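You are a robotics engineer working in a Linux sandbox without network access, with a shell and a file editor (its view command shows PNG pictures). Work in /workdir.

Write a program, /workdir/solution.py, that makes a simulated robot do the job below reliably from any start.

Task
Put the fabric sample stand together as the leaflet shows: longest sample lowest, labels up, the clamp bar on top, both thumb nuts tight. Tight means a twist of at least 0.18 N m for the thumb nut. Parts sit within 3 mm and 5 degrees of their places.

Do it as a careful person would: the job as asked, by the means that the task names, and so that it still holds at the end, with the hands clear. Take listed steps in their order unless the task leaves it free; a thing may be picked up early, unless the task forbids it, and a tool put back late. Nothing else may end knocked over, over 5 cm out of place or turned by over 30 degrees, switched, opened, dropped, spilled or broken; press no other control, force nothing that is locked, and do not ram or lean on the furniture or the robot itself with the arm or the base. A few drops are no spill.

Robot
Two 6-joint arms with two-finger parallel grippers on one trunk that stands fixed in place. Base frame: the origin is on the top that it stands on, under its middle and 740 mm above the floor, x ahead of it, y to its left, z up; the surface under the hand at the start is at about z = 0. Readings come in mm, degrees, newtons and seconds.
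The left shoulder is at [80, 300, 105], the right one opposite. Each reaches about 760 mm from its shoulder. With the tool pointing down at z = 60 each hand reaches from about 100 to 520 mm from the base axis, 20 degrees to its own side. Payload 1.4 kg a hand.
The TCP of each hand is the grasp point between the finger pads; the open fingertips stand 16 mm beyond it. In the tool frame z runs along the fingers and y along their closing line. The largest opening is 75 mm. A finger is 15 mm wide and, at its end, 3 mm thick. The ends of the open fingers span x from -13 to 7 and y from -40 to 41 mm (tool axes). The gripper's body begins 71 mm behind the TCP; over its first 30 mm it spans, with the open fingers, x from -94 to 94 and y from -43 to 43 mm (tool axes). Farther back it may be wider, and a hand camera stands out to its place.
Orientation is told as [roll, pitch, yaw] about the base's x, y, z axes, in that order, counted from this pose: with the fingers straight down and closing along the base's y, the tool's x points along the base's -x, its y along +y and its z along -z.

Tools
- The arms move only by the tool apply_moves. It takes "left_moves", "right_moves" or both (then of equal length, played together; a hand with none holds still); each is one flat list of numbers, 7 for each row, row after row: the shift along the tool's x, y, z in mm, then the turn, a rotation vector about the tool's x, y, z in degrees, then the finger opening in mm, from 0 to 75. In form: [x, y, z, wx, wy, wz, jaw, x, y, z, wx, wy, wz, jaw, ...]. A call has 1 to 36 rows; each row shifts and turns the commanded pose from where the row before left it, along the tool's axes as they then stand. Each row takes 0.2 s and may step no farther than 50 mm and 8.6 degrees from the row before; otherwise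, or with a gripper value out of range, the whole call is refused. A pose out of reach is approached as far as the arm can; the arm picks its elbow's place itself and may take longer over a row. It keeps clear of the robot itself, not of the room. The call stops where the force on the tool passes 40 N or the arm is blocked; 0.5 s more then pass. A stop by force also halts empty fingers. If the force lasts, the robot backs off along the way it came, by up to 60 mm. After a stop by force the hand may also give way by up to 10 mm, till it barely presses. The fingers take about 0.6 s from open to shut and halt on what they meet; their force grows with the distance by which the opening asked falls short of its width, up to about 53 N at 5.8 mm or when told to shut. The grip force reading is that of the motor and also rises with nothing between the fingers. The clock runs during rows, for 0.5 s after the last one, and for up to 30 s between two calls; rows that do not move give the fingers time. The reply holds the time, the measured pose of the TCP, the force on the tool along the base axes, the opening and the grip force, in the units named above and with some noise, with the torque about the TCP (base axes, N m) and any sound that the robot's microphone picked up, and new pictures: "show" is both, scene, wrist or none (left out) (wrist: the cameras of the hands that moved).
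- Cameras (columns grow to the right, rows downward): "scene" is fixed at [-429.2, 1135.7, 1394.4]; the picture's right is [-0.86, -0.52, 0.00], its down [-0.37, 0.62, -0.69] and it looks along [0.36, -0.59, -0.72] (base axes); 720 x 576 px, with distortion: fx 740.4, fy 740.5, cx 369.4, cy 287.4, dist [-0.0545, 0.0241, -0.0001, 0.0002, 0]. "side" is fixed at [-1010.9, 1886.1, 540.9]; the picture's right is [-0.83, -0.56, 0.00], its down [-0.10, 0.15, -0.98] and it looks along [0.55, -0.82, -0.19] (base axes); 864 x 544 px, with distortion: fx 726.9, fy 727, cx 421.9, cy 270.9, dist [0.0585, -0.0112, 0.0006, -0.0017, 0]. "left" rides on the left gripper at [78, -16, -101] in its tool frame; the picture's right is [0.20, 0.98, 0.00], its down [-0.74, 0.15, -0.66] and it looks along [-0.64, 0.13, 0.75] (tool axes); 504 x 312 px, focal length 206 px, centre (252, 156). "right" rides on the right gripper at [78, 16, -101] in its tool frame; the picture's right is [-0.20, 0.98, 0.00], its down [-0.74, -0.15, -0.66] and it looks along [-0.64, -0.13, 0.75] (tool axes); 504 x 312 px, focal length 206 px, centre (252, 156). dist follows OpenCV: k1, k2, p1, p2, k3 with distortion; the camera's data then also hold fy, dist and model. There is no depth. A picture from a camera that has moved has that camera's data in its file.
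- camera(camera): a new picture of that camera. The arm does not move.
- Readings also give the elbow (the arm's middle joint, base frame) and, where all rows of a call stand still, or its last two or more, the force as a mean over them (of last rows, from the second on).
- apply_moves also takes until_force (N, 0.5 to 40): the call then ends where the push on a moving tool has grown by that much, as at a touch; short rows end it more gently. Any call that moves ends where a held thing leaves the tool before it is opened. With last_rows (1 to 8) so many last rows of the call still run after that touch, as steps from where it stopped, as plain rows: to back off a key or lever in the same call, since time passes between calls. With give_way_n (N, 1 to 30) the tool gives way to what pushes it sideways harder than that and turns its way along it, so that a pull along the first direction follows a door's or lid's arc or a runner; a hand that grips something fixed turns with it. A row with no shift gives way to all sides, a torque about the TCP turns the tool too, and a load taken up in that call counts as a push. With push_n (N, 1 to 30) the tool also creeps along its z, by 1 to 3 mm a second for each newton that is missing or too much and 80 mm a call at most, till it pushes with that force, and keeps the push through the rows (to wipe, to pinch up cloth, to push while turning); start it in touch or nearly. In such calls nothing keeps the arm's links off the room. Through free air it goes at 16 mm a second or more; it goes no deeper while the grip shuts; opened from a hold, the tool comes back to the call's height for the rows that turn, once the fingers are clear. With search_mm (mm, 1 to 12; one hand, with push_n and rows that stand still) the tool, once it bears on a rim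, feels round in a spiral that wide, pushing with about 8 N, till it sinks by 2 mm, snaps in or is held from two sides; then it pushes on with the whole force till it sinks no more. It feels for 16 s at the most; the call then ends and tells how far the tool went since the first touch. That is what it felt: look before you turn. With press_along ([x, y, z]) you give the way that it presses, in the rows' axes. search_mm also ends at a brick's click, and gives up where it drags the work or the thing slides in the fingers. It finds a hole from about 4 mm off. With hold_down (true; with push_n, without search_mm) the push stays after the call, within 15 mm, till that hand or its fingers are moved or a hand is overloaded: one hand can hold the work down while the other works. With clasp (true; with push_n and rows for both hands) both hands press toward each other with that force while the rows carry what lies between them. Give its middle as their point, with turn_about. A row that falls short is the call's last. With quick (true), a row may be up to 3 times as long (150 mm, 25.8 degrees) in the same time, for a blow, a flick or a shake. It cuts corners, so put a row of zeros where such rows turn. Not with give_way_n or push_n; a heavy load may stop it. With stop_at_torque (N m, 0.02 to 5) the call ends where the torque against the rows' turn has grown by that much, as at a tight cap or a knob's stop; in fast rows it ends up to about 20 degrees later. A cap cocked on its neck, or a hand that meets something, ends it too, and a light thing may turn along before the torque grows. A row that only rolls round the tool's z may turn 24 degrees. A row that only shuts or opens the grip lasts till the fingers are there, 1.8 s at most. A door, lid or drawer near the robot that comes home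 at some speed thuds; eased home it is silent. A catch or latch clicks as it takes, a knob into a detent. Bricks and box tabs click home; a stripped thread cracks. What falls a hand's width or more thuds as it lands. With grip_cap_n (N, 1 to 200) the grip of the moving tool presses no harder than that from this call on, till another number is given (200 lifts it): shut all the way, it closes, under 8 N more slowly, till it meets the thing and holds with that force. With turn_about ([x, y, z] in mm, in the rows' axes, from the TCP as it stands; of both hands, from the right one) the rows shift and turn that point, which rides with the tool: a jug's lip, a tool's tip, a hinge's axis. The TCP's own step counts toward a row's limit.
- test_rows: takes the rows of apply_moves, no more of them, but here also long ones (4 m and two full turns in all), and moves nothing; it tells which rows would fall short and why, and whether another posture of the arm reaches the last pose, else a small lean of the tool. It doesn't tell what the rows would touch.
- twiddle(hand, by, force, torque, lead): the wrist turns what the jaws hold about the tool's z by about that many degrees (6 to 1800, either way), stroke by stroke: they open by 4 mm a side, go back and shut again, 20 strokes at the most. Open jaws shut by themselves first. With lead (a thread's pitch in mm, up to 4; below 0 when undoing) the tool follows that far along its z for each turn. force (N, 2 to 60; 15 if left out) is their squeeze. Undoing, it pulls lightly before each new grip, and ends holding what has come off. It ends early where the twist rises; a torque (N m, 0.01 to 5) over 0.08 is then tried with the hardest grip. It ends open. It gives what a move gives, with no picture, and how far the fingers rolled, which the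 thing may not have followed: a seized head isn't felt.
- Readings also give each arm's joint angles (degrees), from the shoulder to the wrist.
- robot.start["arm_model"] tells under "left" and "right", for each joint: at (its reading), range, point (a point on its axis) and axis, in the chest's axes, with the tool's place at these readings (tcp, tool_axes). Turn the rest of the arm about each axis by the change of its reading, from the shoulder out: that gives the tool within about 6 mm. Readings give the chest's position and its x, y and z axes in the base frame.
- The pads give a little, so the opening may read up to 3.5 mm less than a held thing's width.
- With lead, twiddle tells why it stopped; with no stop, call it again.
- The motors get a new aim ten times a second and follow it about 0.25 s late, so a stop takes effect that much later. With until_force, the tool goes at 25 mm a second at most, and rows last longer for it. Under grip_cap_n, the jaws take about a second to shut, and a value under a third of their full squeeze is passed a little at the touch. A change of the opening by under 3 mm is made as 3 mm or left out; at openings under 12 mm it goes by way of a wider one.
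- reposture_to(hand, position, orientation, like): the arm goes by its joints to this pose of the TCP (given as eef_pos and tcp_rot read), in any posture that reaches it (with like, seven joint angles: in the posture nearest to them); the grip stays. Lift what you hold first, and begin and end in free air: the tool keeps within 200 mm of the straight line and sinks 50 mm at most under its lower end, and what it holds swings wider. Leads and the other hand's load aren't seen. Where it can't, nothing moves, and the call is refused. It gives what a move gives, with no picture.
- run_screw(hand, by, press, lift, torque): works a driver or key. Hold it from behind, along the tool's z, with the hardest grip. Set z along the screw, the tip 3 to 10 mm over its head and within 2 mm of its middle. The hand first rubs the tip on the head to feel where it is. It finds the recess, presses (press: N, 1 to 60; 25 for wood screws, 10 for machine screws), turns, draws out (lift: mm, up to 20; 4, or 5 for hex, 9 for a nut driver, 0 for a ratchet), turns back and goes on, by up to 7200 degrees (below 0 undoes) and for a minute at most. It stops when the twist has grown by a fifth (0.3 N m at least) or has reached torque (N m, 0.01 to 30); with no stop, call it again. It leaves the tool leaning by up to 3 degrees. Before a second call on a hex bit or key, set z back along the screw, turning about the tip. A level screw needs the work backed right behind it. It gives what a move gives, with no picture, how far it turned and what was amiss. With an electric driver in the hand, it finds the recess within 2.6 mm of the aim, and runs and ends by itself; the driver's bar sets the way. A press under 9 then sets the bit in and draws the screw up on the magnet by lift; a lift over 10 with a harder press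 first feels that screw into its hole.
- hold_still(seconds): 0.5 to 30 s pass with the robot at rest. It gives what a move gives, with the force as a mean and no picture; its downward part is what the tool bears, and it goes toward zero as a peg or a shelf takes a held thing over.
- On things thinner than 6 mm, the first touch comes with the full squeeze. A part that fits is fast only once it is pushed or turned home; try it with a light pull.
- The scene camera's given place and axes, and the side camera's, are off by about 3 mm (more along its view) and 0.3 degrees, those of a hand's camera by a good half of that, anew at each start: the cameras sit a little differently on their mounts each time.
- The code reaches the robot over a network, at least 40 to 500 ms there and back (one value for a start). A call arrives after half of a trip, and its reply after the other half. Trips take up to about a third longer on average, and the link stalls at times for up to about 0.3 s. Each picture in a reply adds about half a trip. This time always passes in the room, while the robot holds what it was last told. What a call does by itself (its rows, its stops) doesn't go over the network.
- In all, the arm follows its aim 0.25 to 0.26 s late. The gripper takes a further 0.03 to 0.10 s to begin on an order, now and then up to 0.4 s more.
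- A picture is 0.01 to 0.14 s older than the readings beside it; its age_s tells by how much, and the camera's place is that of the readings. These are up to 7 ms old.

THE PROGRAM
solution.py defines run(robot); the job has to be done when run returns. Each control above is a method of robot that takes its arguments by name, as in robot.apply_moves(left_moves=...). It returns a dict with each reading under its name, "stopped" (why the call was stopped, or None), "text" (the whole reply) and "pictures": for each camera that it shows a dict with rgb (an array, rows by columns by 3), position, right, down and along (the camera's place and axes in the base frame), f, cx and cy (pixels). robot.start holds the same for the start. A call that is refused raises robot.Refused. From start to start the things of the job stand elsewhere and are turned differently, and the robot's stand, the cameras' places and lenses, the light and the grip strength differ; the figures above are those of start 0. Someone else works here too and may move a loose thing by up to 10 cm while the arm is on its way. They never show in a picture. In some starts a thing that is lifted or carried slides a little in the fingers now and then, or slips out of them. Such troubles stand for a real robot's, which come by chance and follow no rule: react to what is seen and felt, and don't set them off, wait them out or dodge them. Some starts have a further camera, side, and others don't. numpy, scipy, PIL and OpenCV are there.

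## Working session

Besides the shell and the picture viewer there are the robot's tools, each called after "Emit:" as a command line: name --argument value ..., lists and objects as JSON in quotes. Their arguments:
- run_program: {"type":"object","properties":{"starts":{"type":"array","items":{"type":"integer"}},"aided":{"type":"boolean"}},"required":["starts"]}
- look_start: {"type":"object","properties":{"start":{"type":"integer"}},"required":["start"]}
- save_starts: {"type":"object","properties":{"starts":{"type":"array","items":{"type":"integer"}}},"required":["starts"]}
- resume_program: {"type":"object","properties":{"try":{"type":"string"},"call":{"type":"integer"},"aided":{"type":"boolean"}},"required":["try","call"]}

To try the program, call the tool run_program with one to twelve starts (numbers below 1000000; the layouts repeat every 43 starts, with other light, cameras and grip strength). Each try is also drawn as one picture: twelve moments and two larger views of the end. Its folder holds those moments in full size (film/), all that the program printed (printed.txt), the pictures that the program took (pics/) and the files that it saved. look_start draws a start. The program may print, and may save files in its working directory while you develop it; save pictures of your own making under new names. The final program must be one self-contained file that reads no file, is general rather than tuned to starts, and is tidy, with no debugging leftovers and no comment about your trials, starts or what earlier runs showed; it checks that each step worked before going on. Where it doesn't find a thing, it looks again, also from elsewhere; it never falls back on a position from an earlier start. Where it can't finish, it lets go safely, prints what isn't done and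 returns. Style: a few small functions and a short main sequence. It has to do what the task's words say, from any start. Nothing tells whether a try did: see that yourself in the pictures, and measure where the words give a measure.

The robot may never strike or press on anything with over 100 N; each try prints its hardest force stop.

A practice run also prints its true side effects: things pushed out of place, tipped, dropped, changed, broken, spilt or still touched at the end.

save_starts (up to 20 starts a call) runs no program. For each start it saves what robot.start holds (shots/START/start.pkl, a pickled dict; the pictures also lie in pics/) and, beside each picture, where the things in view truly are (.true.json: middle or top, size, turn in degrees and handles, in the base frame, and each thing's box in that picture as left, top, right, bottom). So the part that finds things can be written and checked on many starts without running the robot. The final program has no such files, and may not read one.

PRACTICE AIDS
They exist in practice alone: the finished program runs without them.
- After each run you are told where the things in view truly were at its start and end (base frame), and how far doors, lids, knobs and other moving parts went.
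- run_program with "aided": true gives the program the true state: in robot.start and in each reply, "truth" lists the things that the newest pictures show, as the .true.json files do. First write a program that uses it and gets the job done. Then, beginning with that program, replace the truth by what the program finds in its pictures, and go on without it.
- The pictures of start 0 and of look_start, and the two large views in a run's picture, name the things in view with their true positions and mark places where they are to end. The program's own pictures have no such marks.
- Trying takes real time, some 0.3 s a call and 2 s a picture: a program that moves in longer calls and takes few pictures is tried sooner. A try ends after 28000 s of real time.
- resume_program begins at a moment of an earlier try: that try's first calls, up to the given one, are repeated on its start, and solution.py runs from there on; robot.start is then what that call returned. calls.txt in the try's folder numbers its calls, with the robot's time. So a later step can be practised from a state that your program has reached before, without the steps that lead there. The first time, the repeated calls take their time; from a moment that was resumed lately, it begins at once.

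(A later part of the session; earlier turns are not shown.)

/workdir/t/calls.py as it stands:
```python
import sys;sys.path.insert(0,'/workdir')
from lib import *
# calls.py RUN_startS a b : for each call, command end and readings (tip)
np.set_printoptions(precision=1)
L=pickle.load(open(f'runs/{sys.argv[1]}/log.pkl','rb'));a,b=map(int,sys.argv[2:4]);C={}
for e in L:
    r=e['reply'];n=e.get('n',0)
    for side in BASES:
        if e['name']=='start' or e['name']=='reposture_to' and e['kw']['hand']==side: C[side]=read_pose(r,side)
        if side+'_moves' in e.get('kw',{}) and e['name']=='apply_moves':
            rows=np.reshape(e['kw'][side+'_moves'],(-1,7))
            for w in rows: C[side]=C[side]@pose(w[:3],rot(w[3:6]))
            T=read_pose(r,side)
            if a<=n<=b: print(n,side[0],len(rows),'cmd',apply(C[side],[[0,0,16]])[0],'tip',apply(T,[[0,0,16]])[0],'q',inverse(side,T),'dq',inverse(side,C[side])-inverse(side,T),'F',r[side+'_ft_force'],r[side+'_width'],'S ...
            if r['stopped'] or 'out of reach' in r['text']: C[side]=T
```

Emit:
run_program --starts '[593,550,507,464,421,378,335,292]' --aided true

```text
start 593: the program ran to its end; ended at 149 s after 69 calls; force stops 1, the hardest at 40 N; side effects: none; picture: runs/045_start593/film.png
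truly, at the start (base frame, mm): fabric sample middle [543.0, -311.0, 4.0], turned -45.0 degrees; fabric sample middle [214.0, -127.0, 4.0], turned 138.0 degrees; fabric sample middle [141.0, 204.0, 4.0], turned 143.0 degrees; fabric sample middle [513.0, -209.0, 4.0], turned -50.0 degrees; fabric sample middle [221.0, 53.0, 4.0], turned -73.0 degrees; fabric sample middle [805.0, -216.0, 4.0], turned 179.0 degrees; fabric sample middle [296.0, -477.0, 4.0], turned 45.0 degrees; clamp bar middle [661.0, -429.0, 5.0], turned 172.0 degrees; thumb nut middle [95.0, -51.0, 9.0], turned 113.0 degrees; thumb nut middle [329.0, 16.0, 9.0], turned 79.0 degrees; sample stand leaflet middle [586.0, 71.0, 133.0], turned -42.0 degrees; sample stand foot middle [385.0, -152.0, 49.0], turned -45.0 degrees
truly, at the end (base frame, mm): fabric sample middle [543.0, -311.0, 4.0], turned -45.0 degrees; fabric sample middle [214.0, -127.0, 4.0], turned 138.0 degrees; fabric sample middle [141.0, 204.0, 4.0], turned 143.0 degrees; fabric sample middle [513.0, -209.0, 4.0], turned -50.0 degrees; fabric sample middle [221.0, 53.0, 4.0], turned -73.0 degrees; fabric sample middle [799.0, -218.0, 4.0], turned 176.0 degrees; fabric sample middle [296.0, -477.0, 4.0], turned 45.0 degrees; clamp bar middle [661.0, -429.0, 5.0], turned 172.0 degrees; thumb nut middle [95.0, -51.0, 9.0], turned 113.0 degrees; thumb nut middle [329.0, 16.0, 9.0], turned 79.0 degrees; sample stand leaflet middle [586.0, 71.0, 133.0], turned -42.0 degrees; sample stand foot middle [385.0, -152.0, 49.0], turned -45.0 degrees
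the beige sample isn't where it was
the right arm was stopped: stopped in row 34 (right hand): the arm was blocked (hand on something outside); the commanded pose is now the measured one
VAR 54 22 2 infeasible
VAR 60 14 5 [ 55. -11.   0.] [([806.0, -216.0, 4.0], 180.0, 0)] -> [([802.0, -217.0, 4.0], 177.0, 0)]
the beige sample has been moved
the right arm was stopped: stopped in row 9 (right hand): the force on the tool passed its limit at 40 N (the readings are from after the stop); the commanded pose is now the measured one

start 550: the program ran to its end; ended at 160 s after 67 calls; force stops 0; side effects: none; picture: runs/045_start550/film.png
truly, at the start (base frame, mm): fabric sample middle [543.0, -311.0, 4.0], turned -45.0 degrees; fabric sample middle [214.0, -127.0, 4.0], turned 138.0 degrees; fabric sample middle [141.0, 204.0, 4.0], turned 143.0 degrees; fabric sample middle [513.0, -209.0, 4.0], turned -50.0 degrees; fabric sample middle [221.0, 53.0, 4.0], turned -73.0 degrees; fabric sample middle [805.0, -216.0, 4.0], turned 179.0 degrees; fabric sample middle [296.0, -477.0, 4.0], turned 45.0 degrees; clamp bar middle [661.0, -429.0, 5.0], turned 172.0 degrees; thumb nut middle [95.0, -51.0, 9.0], turned 113.0 degrees; thumb nut middle [329.0, 16.0, 9.0], turned 79.0 degrees; sample stand leaflet middle [586.0, 71.0, 133.0], turned -42.0 degrees; sample stand foot middle [385.0, -152.0, 49.0], turned -45.0 degrees
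truly, at the end (base frame, mm): fabric sample middle [543.0, -311.0, 4.0], turned -45.0 degrees; fabric sample middle [214.0, -127.0, 4.0], turned 138.0 degrees; fabric sample middle [141.0, 204.0, 4.0], turned 143.0 degrees; fabric sample middle [513.0, -209.0, 4.0], turned -50.0 degrees; fabric sample middle [221.0, 53.0, 4.0], turned -73.0 degrees; fabric sample middle [800.0, -216.0, 4.0], turned 178.0 degrees; fabric sample middle [296.0, -477.0, 4.0], turned 45.0 degrees; clamp bar middle [661.0, -429.0, 5.0], turned 172.0 degrees; thumb nut middle [95.0, -51.0, 9.0], turned 113.0 degrees; thumb nut middle [329.0, 16.0, 9.0], turned 79.0 degrees; sample stand foot middle [385.0, -152.0, 49.0], turned -45.0 degrees; sample stand leaflet middle [586.0, 71.0, 133.0], turned -42.0 degrees; model trunk middle [-103.0, 491.0, 16.0], turned -45.0 degrees
VAR 60 14 5 [ 55. -11.   0.] [([805.0, -216.0, 4.0], 179.0, 0)] -> [([799.0, -217.0, 4.0], 178.0, 0)]
the beige sample has been moved
VAR 54 14 5 [ 55. -11.   0.] [([799.0, -217.0, 4.0], 178.0, 0)] -> [([799.0, -217.0, 4.0], 178.0, 0)]
the beige sample has been moved
the beige sample has been moved
VAR 60 22 12 [48. -3.  0.] [([799.0, -217.0, 4.0], 178.0, 0)] -> [([800.0, -216.0, 4.0], 178.0, 0)]

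start 507: the program ran to its end; ended at 144 s after 65 calls; force stops 0; side effects: none; picture: runs/045_start507/film.png
truly, at the start (base frame, mm): fabric sample middle [543.0, -311.0, 4.0], turned -45.0 degrees; fabric sample middle [214.0, -127.0, 4.0], turned 138.0 degrees; fabric sample middle [141.0, 204.0, 4.0], turned 143.0 degrees; fabric sample middle [513.0, -209.0, 4.0], turned -50.0 degrees; fabric sample middle [221.0, 53.0, 4.0], turned -73.0 degrees; fabric sample middle [805.0, -216.0, 4.0], turned 179.0 degrees; fabric sample middle [296.0, -477.0, 4.0], turned 45.0 degrees; clamp bar middle [661.0, -429.0, 5.0], turned 172.0 degrees; thumb nut middle [95.0, -51.0, 9.0], turned 113.0 degrees; thumb nut middle [329.0, 16.0, 9.0], turned 79.0 degrees; sample stand leaflet middle [586.0, 71.0, 133.0], turned -42.0 degrees; sample stand foot middle [385.0, -152.0, 49.0], turned -45.0 degrees
truly, at the end (base frame, mm): fabric sample middle [543.0, -311.0, 4.0], turned -45.0 degrees; fabric sample middle [214.0, -127.0, 4.0], turned 138.0 degrees; fabric sample middle [141.0, 204.0, 4.0], turned 143.0 degrees; fabric sample middle [513.0, -209.0, 4.0], turned -50.0 degrees; fabric sample middle [221.0, 53.0, 4.0], turned -73.0 degrees; fabric sample middle [757.0, -230.0, 4.0], turned 156.0 degrees; fabric sample middle [296.0, -477.0, 4.0], turned 45.0 degrees; clamp bar middle [661.0, -429.0, 5.0], turned 172.0 degrees; thumb nut middle [95.0, -51.0, 9.0], turned 113.0 degrees; thumb nut middle [329.0, 16.0, 9.0], turned 79.0 degrees; sample stand foot middle [385.0, -152.0, 49.0], turned -45.0 degrees; sample stand leaflet middle [586.0, 71.0, 133.0], turned -42.0 degrees; model trunk middle [-103.0, 491.0, 16.0], turned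 -45.0 degrees
the beige sample isn't where it was
the right arm was stopped: stopped in row 34 (right hand): the arm was blocked (hand on something outside); the commanded pose is now the measured one
VAR 54 22 2 infeasible
VAR 60 14 5 [ 55. -11.   0.] [([805.0, -216.0, 4.0], 179.0, 0)] -> [([784.0, -222.0, 4.0], 166.0, 0)]
VAR 54 7 5 [ 62. -18.   0.] [([784.0, -222.0, 4.0], 166.0, 0)] -> [([784.0, -222.0, 4.0], 166.0, 0)]
VAR 54 14 5 [ 55. -11.   0.] [([784.0, -222.0, 4.0], 166.0, 0)] -> [([757.0, -230.0, 4.0], 156.0, 0)]

start 464: the program ran to its end; ended at 156 s after 70 calls; force stops 0; side effects: none; picture: runs/045_start464/film.png
truly, at the start (base frame, mm): fabric sample middle [543.0, -311.0, 4.0], turned -45.0 degrees; fabric sample middle [214.0, -127.0, 4.0], turned 138.0 degrees; fabric sample middle [141.0, 204.0, 4.0], turned 143.0 degrees; fabric sample middle [513.0, -209.0, 4.0], turned -50.0 degrees; fabric sample middle [221.0, 53.0, 4.0], turned -73.0 degrees; fabric sample middle [805.0, -216.0, 4.0], turned 179.0 degrees; fabric sample middle [296.0, -477.0, 4.0], turned 45.0 degrees; clamp bar middle [661.0, -429.0, 5.0], turned 172.0 degrees; thumb nut middle [95.0, -51.0, 9.0], turned 113.0 degrees; thumb nut middle [329.0, 16.0, 9.0], turned 79.0 degrees; sample stand leaflet middle [586.0, 71.0, 133.0], turned -42.0 degrees; sample stand foot middle [385.0, -152.0, 49.0], turned -45.0 degrees
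truly, at the end (base frame, mm): fabric sample middle [543.0, -311.0, 4.0], turned -45.0 degrees; fabric sample middle [214.0, -127.0, 4.0], turned 138.0 degrees; fabric sample middle [141.0, 204.0, 4.0], turned 143.0 degrees; fabric sample middle [513.0, -209.0, 4.0], turned -50.0 degrees; fabric sample middle [221.0, 53.0, 4.0], turned -73.0 degrees; fabric sample middle [790.0, -221.0, 4.0], turned 169.0 degrees; fabric sample middle [296.0, -477.0, 4.0], turned 45.0 degrees; clamp bar middle [661.0, -429.0, 5.0], turned 172.0 degrees; thumb nut middle [95.0, -51.0, 9.0], turned 113.0 degrees; thumb nut middle [329.0, 16.0, 9.0], turned 79.0 degrees; sample stand leaflet middle [586.0, 71.0, 133.0], turned -42.0 degrees; sample stand foot middle [385.0, -152.0, 49.0], turned -45.0 degrees; model trunk middle [-103.0, 491.0, 16.0], turned -45.0 degrees
VAR 60 14 5 [ 55. -11.   0.] [([805.0, -216.0, 4.0], 179.0, 0)] -> [([799.0, -218.0, 4.0], 175.0, 0)]
the beige sample has been moved
VAR 54 14 5 [ 55. -11.   0.] [([799.0, -218.0, 4.0], 175.0, 0)] -> [([789.0, -220.0, 4.0], 169.0, 0)]
the beige sample has been moved
the right arm was stopped: stopped in row 29 (right hand): the arm was blocked (hand on something outside); the commanded pose is now the measured one
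the right arm was stopped: stopped in row 32 (right hand): the arm was blocked (hand on something outside); the commanded pose is now the measured one

start 421: the program ran to its end; ended at 143 s after 68 calls; force stops 0; side effects: none; picture: runs/045_start421/film.png
truly, at the start (base frame, mm): fabric sample middle [543.0, -311.0, 4.0], turned -45.0 degrees; fabric sample middle [214.0, -127.0, 4.0], turned 138.0 degrees; fabric sample middle [141.0, 204.0, 4.0], turned 143.0 degrees; fabric sample middle [513.0, -209.0, 4.0], turned -50.0 degrees; fabric sample middle [221.0, 53.0, 4.0], turned -73.0 degrees; fabric sample middle [805.0, -216.0, 4.0], turned 179.0 degrees; fabric sample middle [296.0, -477.0, 4.0], turned 45.0 degrees; clamp bar middle [661.0, -429.0, 5.0], turned 172.0 degrees; thumb nut middle [95.0, -51.0, 9.0], turned 113.0 degrees; thumb nut middle [329.0, 16.0, 9.0], turned 79.0 degrees; sample stand leaflet middle [586.0, 71.0, 133.0], turned -42.0 degrees; sample stand foot middle [385.0, -152.0, 49.0], turned -45.0 degrees
truly, at the end (base frame, mm): fabric sample middle [543.0, -311.0, 4.0], turned -45.0 degrees; fabric sample middle [214.0, -127.0, 4.0], turned 138.0 degrees; fabric sample middle [141.0, 204.0, 4.0], turned 143.0 degrees; fabric sample middle [513.0, -209.0, 4.0], turned -50.0 degrees; fabric sample middle [221.0, 53.0, 4.0], turned -73.0 degrees; fabric sample middle [756.0, -230.0, 4.0], turned 150.0 degrees; fabric sample middle [296.0, -477.0, 4.0], turned 45.0 degrees; clamp bar middle [661.0, -429.0, 5.0], turned 172.0 degrees; thumb nut middle [95.0, -51.0, 9.0], turned 113.0 degrees; thumb nut middle [329.0, 16.0, 9.0], turned 79.0 degrees; sample stand foot middle [385.0, -152.0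, 49.0], turned -45.0 degrees; sample stand leaflet middle [586.0, 71.0, 133.0], turned -42.0 degrees
the beige sample isn't where it was
VAR 54 14 5 infeasible
VAR 60 22 5 [48. -3.  0.] [([805.0, -216.0, 4.0], 179.0, 0)] -> [([781.0, -222.0, 4.0], 164.0, 0)]
the beige sample has been moved
the right arm was stopped: stopped in row 32 (right hand): the arm was blocked (hand on something outside); the commanded pose is now the measured one
VAR 54 22 2 [51. -3.  0.] [([783.0, -222.0, 4.0], 164.0, 0)] -> [([756.0, -230.0, 4.0], 150.0, 0)]

start 378: the program ran to its end; ended at 110 s after 51 calls; force stops 0; side effects: none; picture: runs/045_start378/film.png
truly, at the start (base frame, mm): fabric sample middle [543.0, -311.0, 4.0], turned -45.0 degrees; fabric sample middle [214.0, -127.0, 4.0], turned 138.0 degrees; fabric sample middle [141.0, 204.0, 4.0], turned 143.0 degrees; fabric sample middle [513.0, -209.0, 4.0], turned -50.0 degrees; fabric sample middle [221.0, 53.0, 4.0], turned -73.0 degrees; fabric sample middle [805.0, -216.0, 4.0], turned 179.0 degrees; fabric sample middle [296.0, -477.0, 4.0], turned 45.0 degrees; clamp bar middle [661.0, -429.0, 5.0], turned 172.0 degrees; thumb nut middle [95.0, -51.0, 9.0], turned 113.0 degrees; thumb nut middle [329.0, 16.0, 9.0], turned 79.0 degrees; sample stand leaflet middle [586.0, 71.0, 133.0], turned -42.0 degrees; sample stand foot middle [385.0, -152.0, 49.0], turned -45.0 degrees
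truly, at the end (base frame, mm): fabric sample middle [543.0, -311.0, 4.0], turned -45.0 degrees; fabric sample middle [214.0, -127.0, 4.0], turned 138.0 degrees; fabric sample middle [141.0, 204.0, 4.0], turned 143.0 degrees; fabric sample middle [513.0, -209.0, 4.0], turned -50.0 degrees; fabric sample middle [221.0, 53.0, 4.0], turned -73.0 degrees; fabric sample middle [767.0, -226.0, 4.0], turned 158.0 degrees; fabric sample middle [296.0, -477.0, 4.0], turned 45.0 degrees; clamp bar middle [661.0, -429.0, 5.0], turned 172.0 degrees; thumb nut middle [95.0, -51.0, 9.0], turned 113.0 degrees; thumb nut middle [329.0, 16.0, 9.0], turned 79.0 degrees; sample stand foot middle [385.0, -152.0, 49.0], turned -45.0 degrees; sample stand leaflet middle [586.0, 71.0, 133.0], turned -42.0 degrees; model trunk middle [-103.0, 491.0, 16.0], turned -45.0 degrees
VAR 54 14 11 infeasible
the right arm was stopped: stopped in row 33 (right hand): the arm was blocked (hand on something outside); the commanded pose is now the measured one
VAR 54 22 2 infeasible
VAR 60 14 5 [ 55. -11.   0.] [([807.0, -216.0, 4.0], -180.0, 0)] -> [([789.0, -220.0, 4.0], 168.0, 0)]
the beige sample has been moved
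VAR 54 14 5 [ 55. -11.   0.] [([789.0, -220.0, 4.0], 168.0, 0)] -> [([767.0, -226.0, 4.0], 158.0, 0)]

start 335: the program ran to its end; ended at 136 s after 66 calls; force stops 0; side effects: none; picture: runs/045_start335/film.png
truly, at the start (base frame, mm): fabric sample middle [543.0, -311.0, 4.0], turned -45.0 degrees; fabric sample middle [214.0, -127.0, 4.0], turned 138.0 degrees; fabric sample middle [141.0, 204.0, 4.0], turned 143.0 degrees; fabric sample middle [513.0, -209.0, 4.0], turned -50.0 degrees; fabric sample middle [221.0, 53.0, 4.0], turned -73.0 degrees; fabric sample middle [805.0, -216.0, 4.0], turned 179.0 degrees; fabric sample middle [296.0, -477.0, 4.0], turned 45.0 degrees; clamp bar middle [661.0, -429.0, 5.0], turned 172.0 degrees; thumb nut middle [95.0, -51.0, 9.0], turned 113.0 degrees; thumb nut middle [329.0, 16.0, 9.0], turned 79.0 degrees; sample stand leaflet middle [586.0, 71.0, 133.0], turned -42.0 degrees; sample stand foot middle [385.0, -152.0, 49.0], turned -45.0 degrees
truly, at the end (base frame, mm): fabric sample middle [543.0, -311.0, 4.0], turned -45.0 degrees; fabric sample middle [214.0, -127.0, 4.0], turned 138.0 degrees; fabric sample middle [141.0, 204.0, 4.0], turned 143.0 degrees; fabric sample middle [513.0, -209.0, 4.0], turned -50.0 degrees; fabric sample middle [221.0, 53.0, 4.0], turned -73.0 degrees; fabric sample middle [800.0, -218.0, 4.0], turned 176.0 degrees; fabric sample middle [296.0, -477.0, 4.0], turned 45.0 degrees; clamp bar middle [661.0, -429.0, 5.0], turned 172.0 degrees; thumb nut middle [95.0, -51.0, 9.0], turned 113.0 degrees; thumb nut middle [329.0, 16.0, 9.0], turned 79.0 degrees; sample stand foot middle [385.0, -152.0, 49.0], turned -45.0 degrees; sample stand leaflet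 middle [586.0, 71.0, 133.0], turned -42.0 degrees; model trunk middle [-103.0, 491.0, 16.0], turned -45.0 degrees; model fireplace wall middle [-126.0, 616.0, 58.0], turned -45.0 degrees
the beige sample isn't where it was
the right arm was stopped: stopped in row 31 (right hand): the arm was blocked (hand on something outside); the commanded pose is now the measured one
the beige sample isn't where it was
VAR 54 22 2 infeasible
VAR 60 14 5 [ 55. -11.   0.] [([805.0, -216.0, 4.0], 179.0, 0)] -> [([799.0, -218.0, 4.0], 176.0, 0)]
VAR 54 7 5 [ 62. -18.   0.] [([799.0, -218.0, 4.0], 176.0, 0)] -> [([800.0, -218.0, 4.0], 176.0, 0)]

start 292: the program ran to its end; ended at 129 s after 59 calls; force stops 0; side effects: none; picture: runs/045_start292/film.png
truly, at the start (base frame, mm): fabric sample middle [543.0, -311.0, 4.0], turned -45.0 degrees; fabric sample middle [214.0, -127.0, 4.0], turned 138.0 degrees; fabric sample middle [141.0, 204.0, 4.0], turned 143.0 degrees; fabric sample middle [513.0, -209.0, 4.0], turned -50.0 degrees; fabric sample middle [221.0, 53.0, 4.0], turned -73.0 degrees; fabric sample middle [805.0, -216.0, 4.0], turned 179.0 degrees; fabric sample middle [296.0, -477.0, 4.0], turned 45.0 degrees; clamp bar middle [661.0, -429.0, 5.0], turned 172.0 degrees; thumb nut middle [95.0, -51.0, 9.0], turned 113.0 degrees; thumb nut middle [329.0, 16.0, 9.0], turned 79.0 degrees; sample stand leaflet middle [586.0, 71.0, 133.0], turned -42.0 degrees; sample stand foot middle [385.0, -152.0, 49.0], turned -45.0 degrees
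truly, at the end (base frame, mm): fabric sample middle [543.0, -311.0, 4.0], turned -45.0 degrees; fabric sample middle [214.0, -127.0, 4.0], turned 138.0 degrees; fabric sample middle [141.0, 204.0, 4.0], turned 143.0 degrees; fabric sample middle [513.0, -209.0, 4.0], turned -50.0 degrees; fabric sample middle [221.0, 53.0, 4.0], turned -73.0 degrees; fabric sample middle [805.0, -216.0, 4.0], turned 179.0 degrees; fabric sample middle [296.0, -477.0, 4.0], turned 45.0 degrees; clamp bar middle [661.0, -429.0, 5.0], turned 172.0 degrees; thumb nut middle [95.0, -51.0, 9.0], turned 113.0 degrees; thumb nut middle [329.0, 16.0, 9.0], turned 79.0 degrees; sample stand leaflet middle [586.0, 71.0, 133.0], turned -42.0 degrees; model trunk middle [-103.0, 491.0, 16.0], turned -45.0 degrees; sample stand foot middle [385.0, -152.0, 49.0], turned -45.0 degrees
the beige sample isn't where it was
VAR 54 22 2 infeasible
the beige sample isn't where it was
the beige sample has been moved
the beige sample isn't where it was
the beige sample has been moved
```

```bash
cd /workdir; for s in 593 335; do echo "== $s"; sed -n '8,60p' runs/045_start$s/dbg.txt | cut -c1-200; done
```

```text
== 593
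[16]   obs scene dcam 0.1 0.0 foot teal gree red  firs seco | lost beig grey clam
[20]   obs left dcam 3.9 1.4 teal gree red  firs seco | lost beig grey clam
[21]   obs scene dcam 0.1 0.0 foot navy teal gree yell red  beig clam firs seco | lost grey
[25]   obs right dcam 0.0 0.0 beig? | lost grey
[27]   obs right dcam 0.0 0.0 beig? | lost grey
[27] TROUBLE the beige sample isn't where it was
[27]   open M [-0.02, 0.01, 0.01] [3.4, -0.1, -0.5] 0.0
[32]   obs right dcam 1.3 0.3 navy yell clam | lost beig grey
[33]   obs scene dcam 0.1 0.0 foot navy teal gree yell red  grey firs seco | lost beig
[35]   obs right dcam 1.1 0.2 foot? navy yell grey clam | lost beig
[36]   obs scene dcam 0.1 0.0 foot navy teal gree yell red  beig grey firs seco | lost 
[38]   obs right dcam 4.1 0.9 beig | lost 
[40]   obs right dcam 1.0 0.1 beig | lost 
[41]  over [-0.2  0.6 21.1  0.2 -0.2 -0.2] [ 808.  -217.6   -0.   -90.8] [([805.0, -216.0, 4.0], 179.0, 0)]
[42] STOP stopped in row 34 (right hand): the arm was blocked (hand on something outside); the commanded pose is now the measured one right joints allow a turn about the tool's z of: [210.0, -20.0] st
[42] TROUBLE the right arm was stopped: stopped in row 34 (right hand): the arm was blocked (hand on something outside); the commanded pose is now the measured one
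[42]   open M [-0.01, 0.01, 0.01] [-2.3, 0.7, 2.6] 0.0
[47]   obs right dcam 1.2 0.7 beig | lost 
[49]   obs right dcam 2.4 0.2 beig | lost 
[50]  over [-0.8 -0.  19.   0.  -0.2 -0.1] [ 808.4 -217.5   -0.   -90.1] [([806.0, -216.0, 4.0], 180.0, 0)]
[54]   obs scene dcam 0.1 0.0 foot navy teal gree yell red  beig grey clam firs seco | lost 
[56]   obs right dcam 1.4 0.4 beig clam | lost 
[56] TROUBLE the beige sample has been moved
[56]   open M [-0.02, -0.02, 0.04] [-0.3, 0.5, 0.3] 0.0
[61]   obs right dcam 2.4 0.4 beig | lost 
[63]   obs right dcam 1.3 0.1 beig | lost 
[64]  over [ 0.7  0.2 21.4  0.1 -0.5  0. ] [ 799.6 -217.5    0.   -91.6] [([802.0, -217.0, 4.0], 177.0, 0)]
[66] STOP stopped in row 9 (right hand): the force on the tool passed its limit at 40 N (the readings are from after the stop); the commanded pose is now the measured one right joints allow a turn abo
[66] TROUBLE the right arm was stopped: stopped in row 9 (right hand): the force on the tool passed its limit at 40 N (the readings are from after the stop); the commanded pose is now the measured one
[66]   open M [-0.03, -0.04, 0.02] [-0.4, 0.2, -0.3] 0.0
[69] END t=177 clock 149.1 [('left', array([-0.1,  0.3,  0.7,  2.2,  0.1, -3. ])), ('right', array([ 0.4, -0.1,  0.5,  4.3, -1. , -1.4]))]
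== 335
[16]   obs scene dcam 0.1 0.0 foot navy teal gree yell beig grey clam firs | lost seco
[21]   obs right dcam 7.2 1.0 beig | lost seco
[23]   obs right dcam 0.0 0.0 beig? | lost seco
[23] TROUBLE the beige sample isn't where it was
[23]   open M [0.03, 0.04, -0.02] [1.9, 0.2, -0.2] 0.0
[28]   obs right dcam 1.6 0.2 navy yell clam | lost beig seco
[29]   obs scene dcam 0.1 0.0 foot navy teal gree yell? beig grey clam | lost seco
[31]   obs right dcam 3.2 0.6 beig | lost seco
[33]   obs right dcam 1.4 0.1 beig | lost seco
[34]  over [-0.1 -0.  15.5  0.1  0.2 -0. ] [ 808.5 -215.7    0.   -91.3] [([805.0, -216.0, 4.0], 179.0, 0)]
[35] STOP stopped in row 31 (right hand): the arm was blocked (hand on something outside); the commanded pose is now the measured one right joints allow a turn about the tool's z of: [40.0, -20.0] sto
[35] TROUBLE the right arm was stopped: stopped in row 31 (right hand): the arm was blocked (hand on something outside); the commanded pose is now the measured one
[35]   open M [0.01, 0.0, 0.01] [-4.0, -0.6, 1.1] 0.0
[40]   obs right dcam 2.4 0.8 beig | lost seco
[42]   obs right dcam 0.0 0.0 beig? | lost seco
[42] TROUBLE the beige sample isn't where it was
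[42]   open M [0.01, 0.02, 0.02] [2.2, -0.4, 0.4] 0.0
[47]   obs right dcam 0.5 0.1 navy yell clam | lost beig seco
[48]   obs scene dcam 0.1 0.0 foot navy teal gree yell? beig grey clam | lost seco
[50]   obs right dcam 2.1 0.4 beig | lost seco
[52]   obs right dcam 2.8 0.2 beig | lost seco
[53]  over [ 1.  -0.9 23.3  0.  -0.4 -0.1] [ 806.7 -217.    -0.   -91.5] [([805.0, -216.0, 4.0], 179.0, 0)]
[57]   REPLACE first thumb nut [-233.8  -68.3    1.8   -0.1   -0.2   -0. ]
[57]   obs scene dcam 0.2 0.0 foot navy gree yell red  beig grey clam firs | lost seco
[59]   obs right dcam 0.6 0.1 beig | lost seco
[61]   obs right dcam 2.0 0.3 beig | lost seco
[62]  over [-0.2 -1.8 19.6  0.3 -0.4 -0.1] [ 801.4 -218.5   -0.   -94.7] [([799.0, -218.0, 4.0], 176.0, 0)]
[66]   obs scene dcam 0.2 0.0 foot navy gree yell red  beig grey clam firs | lost seco
[66] END t=175 clock None [('left', array([-0.4, -0. ,  0.2,  2.4,  0.4, -3. ])), ('right', array([ 0.3,  0.3,  0.6,  3.6, -0.8, -1.5]))]
```

```bash
cd /workdir; sed -n '60,141p' src/a_geom.py; for r in 031_start292 033_start335 034_start378 035_start421 039_start507 043_start550; do grep "PLAN.*beige" runs/$r/dbg.txt 2>/dev/null| cut -c1-170|head -5; echo; done
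```

```text
def pose(position=(0, 0, 0), turn=np.eye(3)):
    matrix = np.eye(4)
    matrix[:3, :3], matrix[:3, 3] = turn, position
    return matrix


def planar(x, y, yaw, z=0.0):
    return pose((x, y, z), rot((0, 0, yaw)))


def raised(poses, height):
    return pose((0, 0, height)) @ poses


def nudged(frame, twist):
    """The frame shifted by twist[:3] and turned about its own origin by twist[3:]."""
    return pose(frame[:3, 3] + twist[:3], rot(twist[3:]) @ frame[:3, :3])


def twist_between(start, end):
    return np.r_[end[:3, 3] - start[:3, 3], rotvec(end[:3, :3] @ start[:3, :3].T)]


def apply(frames, points):
    return np.asarray(points, float) @ np.swapaxes(frames[..., :3, :3], -1, -2) + frames[..., None, :3, 3]


def arm_points(side, joints):
    """Shoulder, elbow, wrist pitch joint and wrist middle for joints of shape (..., 6)."""
    pitch = np.radians(np.cumsum(joints[..., 1:4], -1) - [0, ELBOW_STRAIGHT, 0])
    zero = np.zeros_like(pitch[..., :1])
    out = SHOULDER_OUT + np.concatenate([zero, np.cumsum(LINKS * np.sin(pitch), -1)], -1)
    up = SHOULDER_HEIGHT + np.concatenate([zero, np.cumsum(LINKS * np.cos(pitch), -1)], -1)
    swing = np.radians(joints[..., :1])
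    return np.stack([BASES[side][0] + out * np.cos(swing), BASES[side][1] + out * np.sin(swing), up], -1)


def forward(side, joints):
    """Tool poses for joints (swing, shoulder, elbow, wrist pitch, wrist yaw, roll)."""
    joints = np.asarray(joints, float)
    flat = joints.reshape(-1, 6)
    wrist = np.c_[flat[:, 1:4].sum(1) - 180, flat[:, 4:]]
    turn = Rotation.from_rotvec(flat[:, :1] * UP, degrees=True) * Rotation.from_euler("YXZ", wrist, degrees=True)
    poses = np.tile(np.eye(4), (len(flat), 1, 1))
    poses[:, :3, :3] = turn.as_matrix() @ DOWN
    poses[:, :3, 3] = arm_points(side, flat)[:, 3] - poses[:, :3, :3] @ WRIST_IN_TOOL
    return poses.reshape(joints.shape[:-1] + (4, 4))


def inverse(side, poses):
    """Joints for tool poses; the elbow comes out straight where a pose is too far away."""
    wrist = poses[..., :3, 3] + poses[..., :3, :3] @ WRIST_IN_TOOL
    offset = wrist[..., :2] - BASES[side]
    swing = np.arctan2(offset[..., 1], offset[..., 0])
    turn = poses[..., :3, :3] @ DOWN
    cos, sin = np.cos(swing)[..., None], np.sin(swing)[..., None]
    along, across = cos * turn[..., 0, :] + sin * turn[..., 1, :], cos * turn[..., 1, :] - sin * turn[..., 0, :]
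    pitch = np.arctan2(along[..., 2], turn[..., 2, 2])
    yaw, roll = -np.arcsin(np.clip(across[..., 2], -1, 1)), np.arctan2(across[..., 0], across[..., 1])
    out = norm(offset, axis=-1) - SHOULDER_OUT + LINKS[2] * np.sin(pitch)
    up = wrist[..., 2] - SHOULDER_HEIGHT + LINKS[2] * np.cos(pitch)
    bend = np.arccos(np.clip((out**2 + up**2 - LINKS[0]**2 - LINKS[1]**2) / (2 * LINKS[0] * LINKS[1]), -1, 1))
    shoulder = np.arctan2(out, up) - np.arctan2(LINKS[1] * np.sin(bend), LINKS[0] + LINKS[1] * np.cos(bend))
    elbow = bend + np.radians(ELBOW_STRAIGHT)
    return np.degrees(np.stack([swing, shoulder, elbow, pitch + np.pi - shoulder - elbow, yaw, roll], -1))


def read_pose(reply, side):
    turn = Rotation.from_euler("xyz", reply[side + "_tcp_rot"], degrees=True).as_matrix()
    return pose(reply[side + "_eef_pos"], turn @ DOWN)


def tool_pose(position, yaw=0.0, lean=0.0):
    """Fingers down, closing across the direction yaw, with their tips swung ahead by lean."""
    return pose(position, rot((0, 0, yaw)) @ rot((0, -lean, 0)) @ DOWN)


def sensitivity(function, at, step=0.05):
    """Columns: the twist of the frame function(at) for a unit change of each entry of at."""
    frame = function(at)
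    return np.array([twist_between(frame, function(at + step * one)) / step for one in np.eye(len(at))]).T
[202] PLAN t=630 beige sample [ 805.  -216.4    0.   -90.4] ('drag', 'right', 13.8, array([  57.2,  -13. ,    8. , -177.5]), 54, array([ 499.1, -340.5,    0. ,  -90.4]))
[209] PLAN t=656 beige sample [ 803.9 -261.7    0.    90.1] ('drag', 'right', 14.8, array([-57.2,  13. ,   8. , 178.4]), 54, array([ 534. , -254.7,    0. ,   90.1]))
[214] PLAN t=681 beige sample [ 808.5 -214.3    0.   -88.4] None
[222] PLAN t=706 beige sample [ 806.  -217.2    0.   -90.7] ('drag', 'right', 13.9, array([  57.2,  -13. ,    8. , -177.3]), 54, array([ 500.1, -340.9,    0. ,  -90.7]))
[231] PLAN t=725 beige sample [ 499.6 -339.6    0.   -90.4] ('mount', 'right', 0.4, array([  0.,   0.,   0., 180.]), 15, array([49.5,  0. , 59.8,  0. ]))

[170] PLAN t=498 beige sample [ 805.  -217.8   -0.   -90.2] ('drag', 'right', 13.9, array([  55.3,  -11. ,    8. , -177.7]), 54, array([ 499.2, -342. ,   -0. ,  -90.2]))
[179] PLAN t=525 beige sample [ 498.1 -340.9    0.   -89.5] ('mount', 'right', 0.4, array([  0.,   0.,   0., 180.]), 15, array([49.5,  0. , 59.8,  0. ]))
[188] PLAN t=573 beige sample [ 746.8 -251.1   -0.  -107.1] ('drag', 'right', 11.4, array([ 54.3,  -7.8,  11.7, -73. ]), 48, array([ 493. , -343.1,   -0. , -107.1]))
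[196] PLAN t=599 beige sample [ 491.4 -339.9    0.  -107. ] ('mount', 'right', 1.7, array([ 24.2,   0. ,   0. , 180. ]), 15, array([49.5,  0. , 59.8,  0. ]))
[205] PLAN t=641 beige sample [ 747.4 -250.7   -0.  -107.5] ('drag', 'right', 11.7, array([  55.3,  -11. ,    8. , -162.5]), 42, array([ 477.4, -250.7,   -0. , -107.5]))

[227] PLAN t=833 beige sample [ 802.9 -217.4   -0.   -90. ] ('drag', 'right', 21.8, array([  55.3,  -11. ,    8. , -177.8]), 54, array([ 497.3, -341.8,   -0. ,  -90. ]))
[236] PLAN t=853 beige sample [ 496.4 -340.7    0.   -88.7] ('mount', 'right', 0.4, array([  0.,   0.,   0., 180.]), 15, array([49.5,  0. , 59.8,  0. ]))
[245] PLAN t=899 beige sample [ 694.3 -281.2    0.  -115.6] ('drag', 'right', 10.5, array([ 53.9,  14.4,  11.3, -67.7]), 42, array([ 454.7, -267.4,    0. , -115.6]))
[253] PLAN t=928 beige sample [ 456.1 -268.4    0.  -115.5] ('lay', 'right', 3.3, array([ 0.,  0.,  0., -0.]), 0, array([215., -75.,   0., 140.]))
[257] PLAN t=940 beige sample [ 489.  -288.5    0.  -148.8] ('lay', 'right', 3.3, array([ 0.,  0.,  0., -0.]), 0, array([215., -75.,   0., 140.]))

[581] PLAN t=1759 beige sample [ 804.9 -216.8   -0.   -90.3] ('drag', 'right', 22.0, array([  55.3,  -11. ,    8. , -177.5]), 54, array([ 499.3, -341.4,   -0. ,  -90.3]))
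[591] PLAN t=1787 beige sample [ 496.4 -339.1    0.   -90.2] ('mount', 'right', 0.5, array([  0.,   0.,   0., 180.]), 15, array([49.5,  0. , 59.8,  0. ]))
[600] PLAN t=1816 beige sample [ 684.3 -280.9    0.  -109.6] ('drag', 'right', 10.5, array([ 54.2,  -7.4,  11.3, -73.2]), 42, array([ 474.6, -270.6,    0. , -109.6]))
[608] PLAN t=1838 beige sample [ 479.2 -271.8    0.  -109.8] ('mount', 'right', 3.4, array([ 36.3,   0. ,   0. , 180. ]), 15, array([49.5,  0. , 59.8,  0. ]))
```

```bash
cd /workdir; sed -n '1,59p' src/a_geom.py; sed -n '/VAR/p' runs/045_start550/printed.txt; python3 t/calls.py 045_start550 24 40 | cut -c1-220
```

```text
"""Put the fabric sample stand together.

The cameras feed one map that holds the places of the parts and the errors of the arms.
Each part is taken by a planned grasp, measured in the hand, and lowered onto the posts.
Lengths are in mm, angles in degrees, forces in newtons.
"""
from contextlib import suppress
from dataclasses import dataclass
from itertools import islice, product

import cv2
import numpy as np
from numpy.linalg import inv, norm
from scipy.spatial.transform import Rotation


class Trouble(Exception):
    """A step didn't work."""


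# ---------------------------------------------------------------- geometry and kinematics

DOWN = np.diag([-1.0, 1.0, -1.0])
UP = np.array([0.0, 0.0, 1.0])
BASES = {"left": np.array([60.0, 300.0]), "right": np.array([60.0, -300.0])}
OTHER = {"left": "right", "right": "left"}
SHOULDER_OUT, SHOULDER_HEIGHT = 20.0, 105.1
LINKS = np.array([264.0, 252.24, 74.0])
ELBOW_STRAIGHT = 13.77
WRIST_IN_TOOL = np.array([-44.0, 0.0, -166.3])
JOINT_LOW = np.array([-140.0, -80.0, 26.0, -85.0, -80.0, -111.0])
JOINT_HIGH = np.array([140.0, 110.0, 165.0, 83.5, 80.0, 111.0])
JOINT_ENDS = np.array([147.0, 117.0, 174.0, 87.5, 87.5, 117.5])
LEVERS = np.array([7.5, 7.0, 5.5, 4.2, 3.0, 1.6])
SWING, SHOULDER, ROLL = np.eye(6)[[0, 1, 5]]
FOLDED = np.array([0.0, -18.0, 118.0, 62.0, 0.0, 0.0])
FINGERTIP = 16.0
TIP = np.array([[1, 0, 0, 0], [0, 1, 0, 0], [0, 0, 1, -FINGERTIP], [0, 0, 0, 1]])


def rot(vector):
    return cv2.Rodrigues(np.radians(np.asarray(vector, float)))[0]


def rotvec(matrix):
    return Rotation.from_matrix(matrix).as_rotvec(degrees=True)


def unit(angle):
    return np.array([np.cos(np.radians(angle)), np.sin(np.radians(angle)), 0.0])


def heading(vector):
    return np.degrees(np.arctan2(vector[..., 1], vector[..., 0]))


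def wrap(angle):
    return (angle + 180) % 360 - 180

VAR 60 14 5 [ 55. -11.   0.] [([805.0, -216.0, 4.0], 179.0, 0)] -> [([799.0, -217.0, 4.0], 178.0, 0)]
VAR 54 14 5 [ 55. -11.   0.] [([799.0, -217.0, 4.0], 178.0, 0)] -> [([799.0, -217.0, 4.0], 178.0, 0)]
VAR 60 22 12 [48. -3.  0.] [([799.0, -217.0, 4.0], 178.0, 0)] -> [([800.0, -216.0, 4.0], 178.0, 0)]
24 r 21 cmd [ 784.1 -264.6  111.4] tip [ 780.  -260.9  113. ] q [ 7.4 57.2 50.8  9.  -3.1 88.8] dq [-0.1  1.  -0.5 -1.4 -0.8  0.6] F [-3.0, -1.1, 0.6] 0.0 
26 r 5 cmd [ 790.6 -277.    48.6] tip [ 789.5 -279.9   57.7] q [ 4.5 61.6 55.8 -0.9  2.2 92.2] dq [ 0.1  1.   0.1 -1.   0.6  0.7] F [0.8, 0.3, 1.0] 0.0 
28 r 6 cmd [ 787.9 -267.1   31.5] tip [ 788.4 -274.4   47.8] q [ 5.1 62.  57.9 -4.   1.7 92.1] dq [ 0.4  1.4  0.5 -1.2  0.7  0.8] F [-0.4, -0.2, -0.1] 0.0 
29 r 18 cmd [ 765.9 -267.5  -45. ] tip [ 788.7 -273.    25.8] q [ 5.1 64.2 58.4 -6.4  1.9 92. ] dq [ 0.4  3.3  2.   3.5  0.8 -1.4] F [-1.8, -0.6, 5.2] 0.0 
30 r 12 cmd [ 724.1 -265.9  -12. ] tip [ 742.7 -271.    21. ] q [  5.7  53.9  81.4 -20.3   1.7  91.6] dq [ 0.5 -0.   2.   4.3  0.4 -1.2] F [4.5, 0.1, 2.8] 0.0 
31 r 8 cmd [ 744.3 -263.8   71.8] tip [ 742.4 -269.    49.2] q [  5.8  50.6  79.7 -14.6   1.7  90.9] dq [ 0.2 -1.9 -0.6  1.   0.7 -0.4] F [-0.8, 0.4, -0.7] 0.0 
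33 r 29 cmd [ 734.2 -281.2  105.1] tip [ 734.7 -279.7  121.7] q [ -3.3  46.   64.9  11.    5.  -86.4] dq [-0.3  1.   1.5 -1.7  0.8 -0.6] F [-0.1, -0.3, -0.1] 0.0 
35 r 3 cmd [ 734.2 -281.2  105.1] tip [ 735.2 -279.7  122.1] q [ -3.4  46.   65.   10.7   5.1 -86.6] dq [-0.3  1.   1.4 -1.4  0.8 -0.4] F [0.9, -0.2, 1.2] 18.0 
36 r 6 cmd [ 733.  -280.8  169.1] tip [ 733.9 -279.2  151.7] q [ -3.3  45.3  59.2  17.7   5.2 -86.7] dq [-0.3 -1.1 -0.9  0.8  0.7 -0.8] F [-1.1, -0.1, -1.6] 18.0 
38 r 25 cmd [ 769.9 -265.1  120.9] tip [ 766.7 -267.6  128.9] q [ 7.  54.4 49.6 16.3 -3.1 89. ] dq [ 0.3  1.8 -1.8  0.6 -0.5  0.8] F [-3.6, -0.5, -1.0] 0.0 
40 r 5 cmd [ 769.  -279.6   54.3] tip [ 769.4 -274.8   66.1] q [ 6.6 57.8 57.3  5.6 -4.  88.3] dq [-0.2  1.3 -0.5  0.1 -0.8 -0.8] F [-1.1, 0.5, 0.7] 0.0 
```

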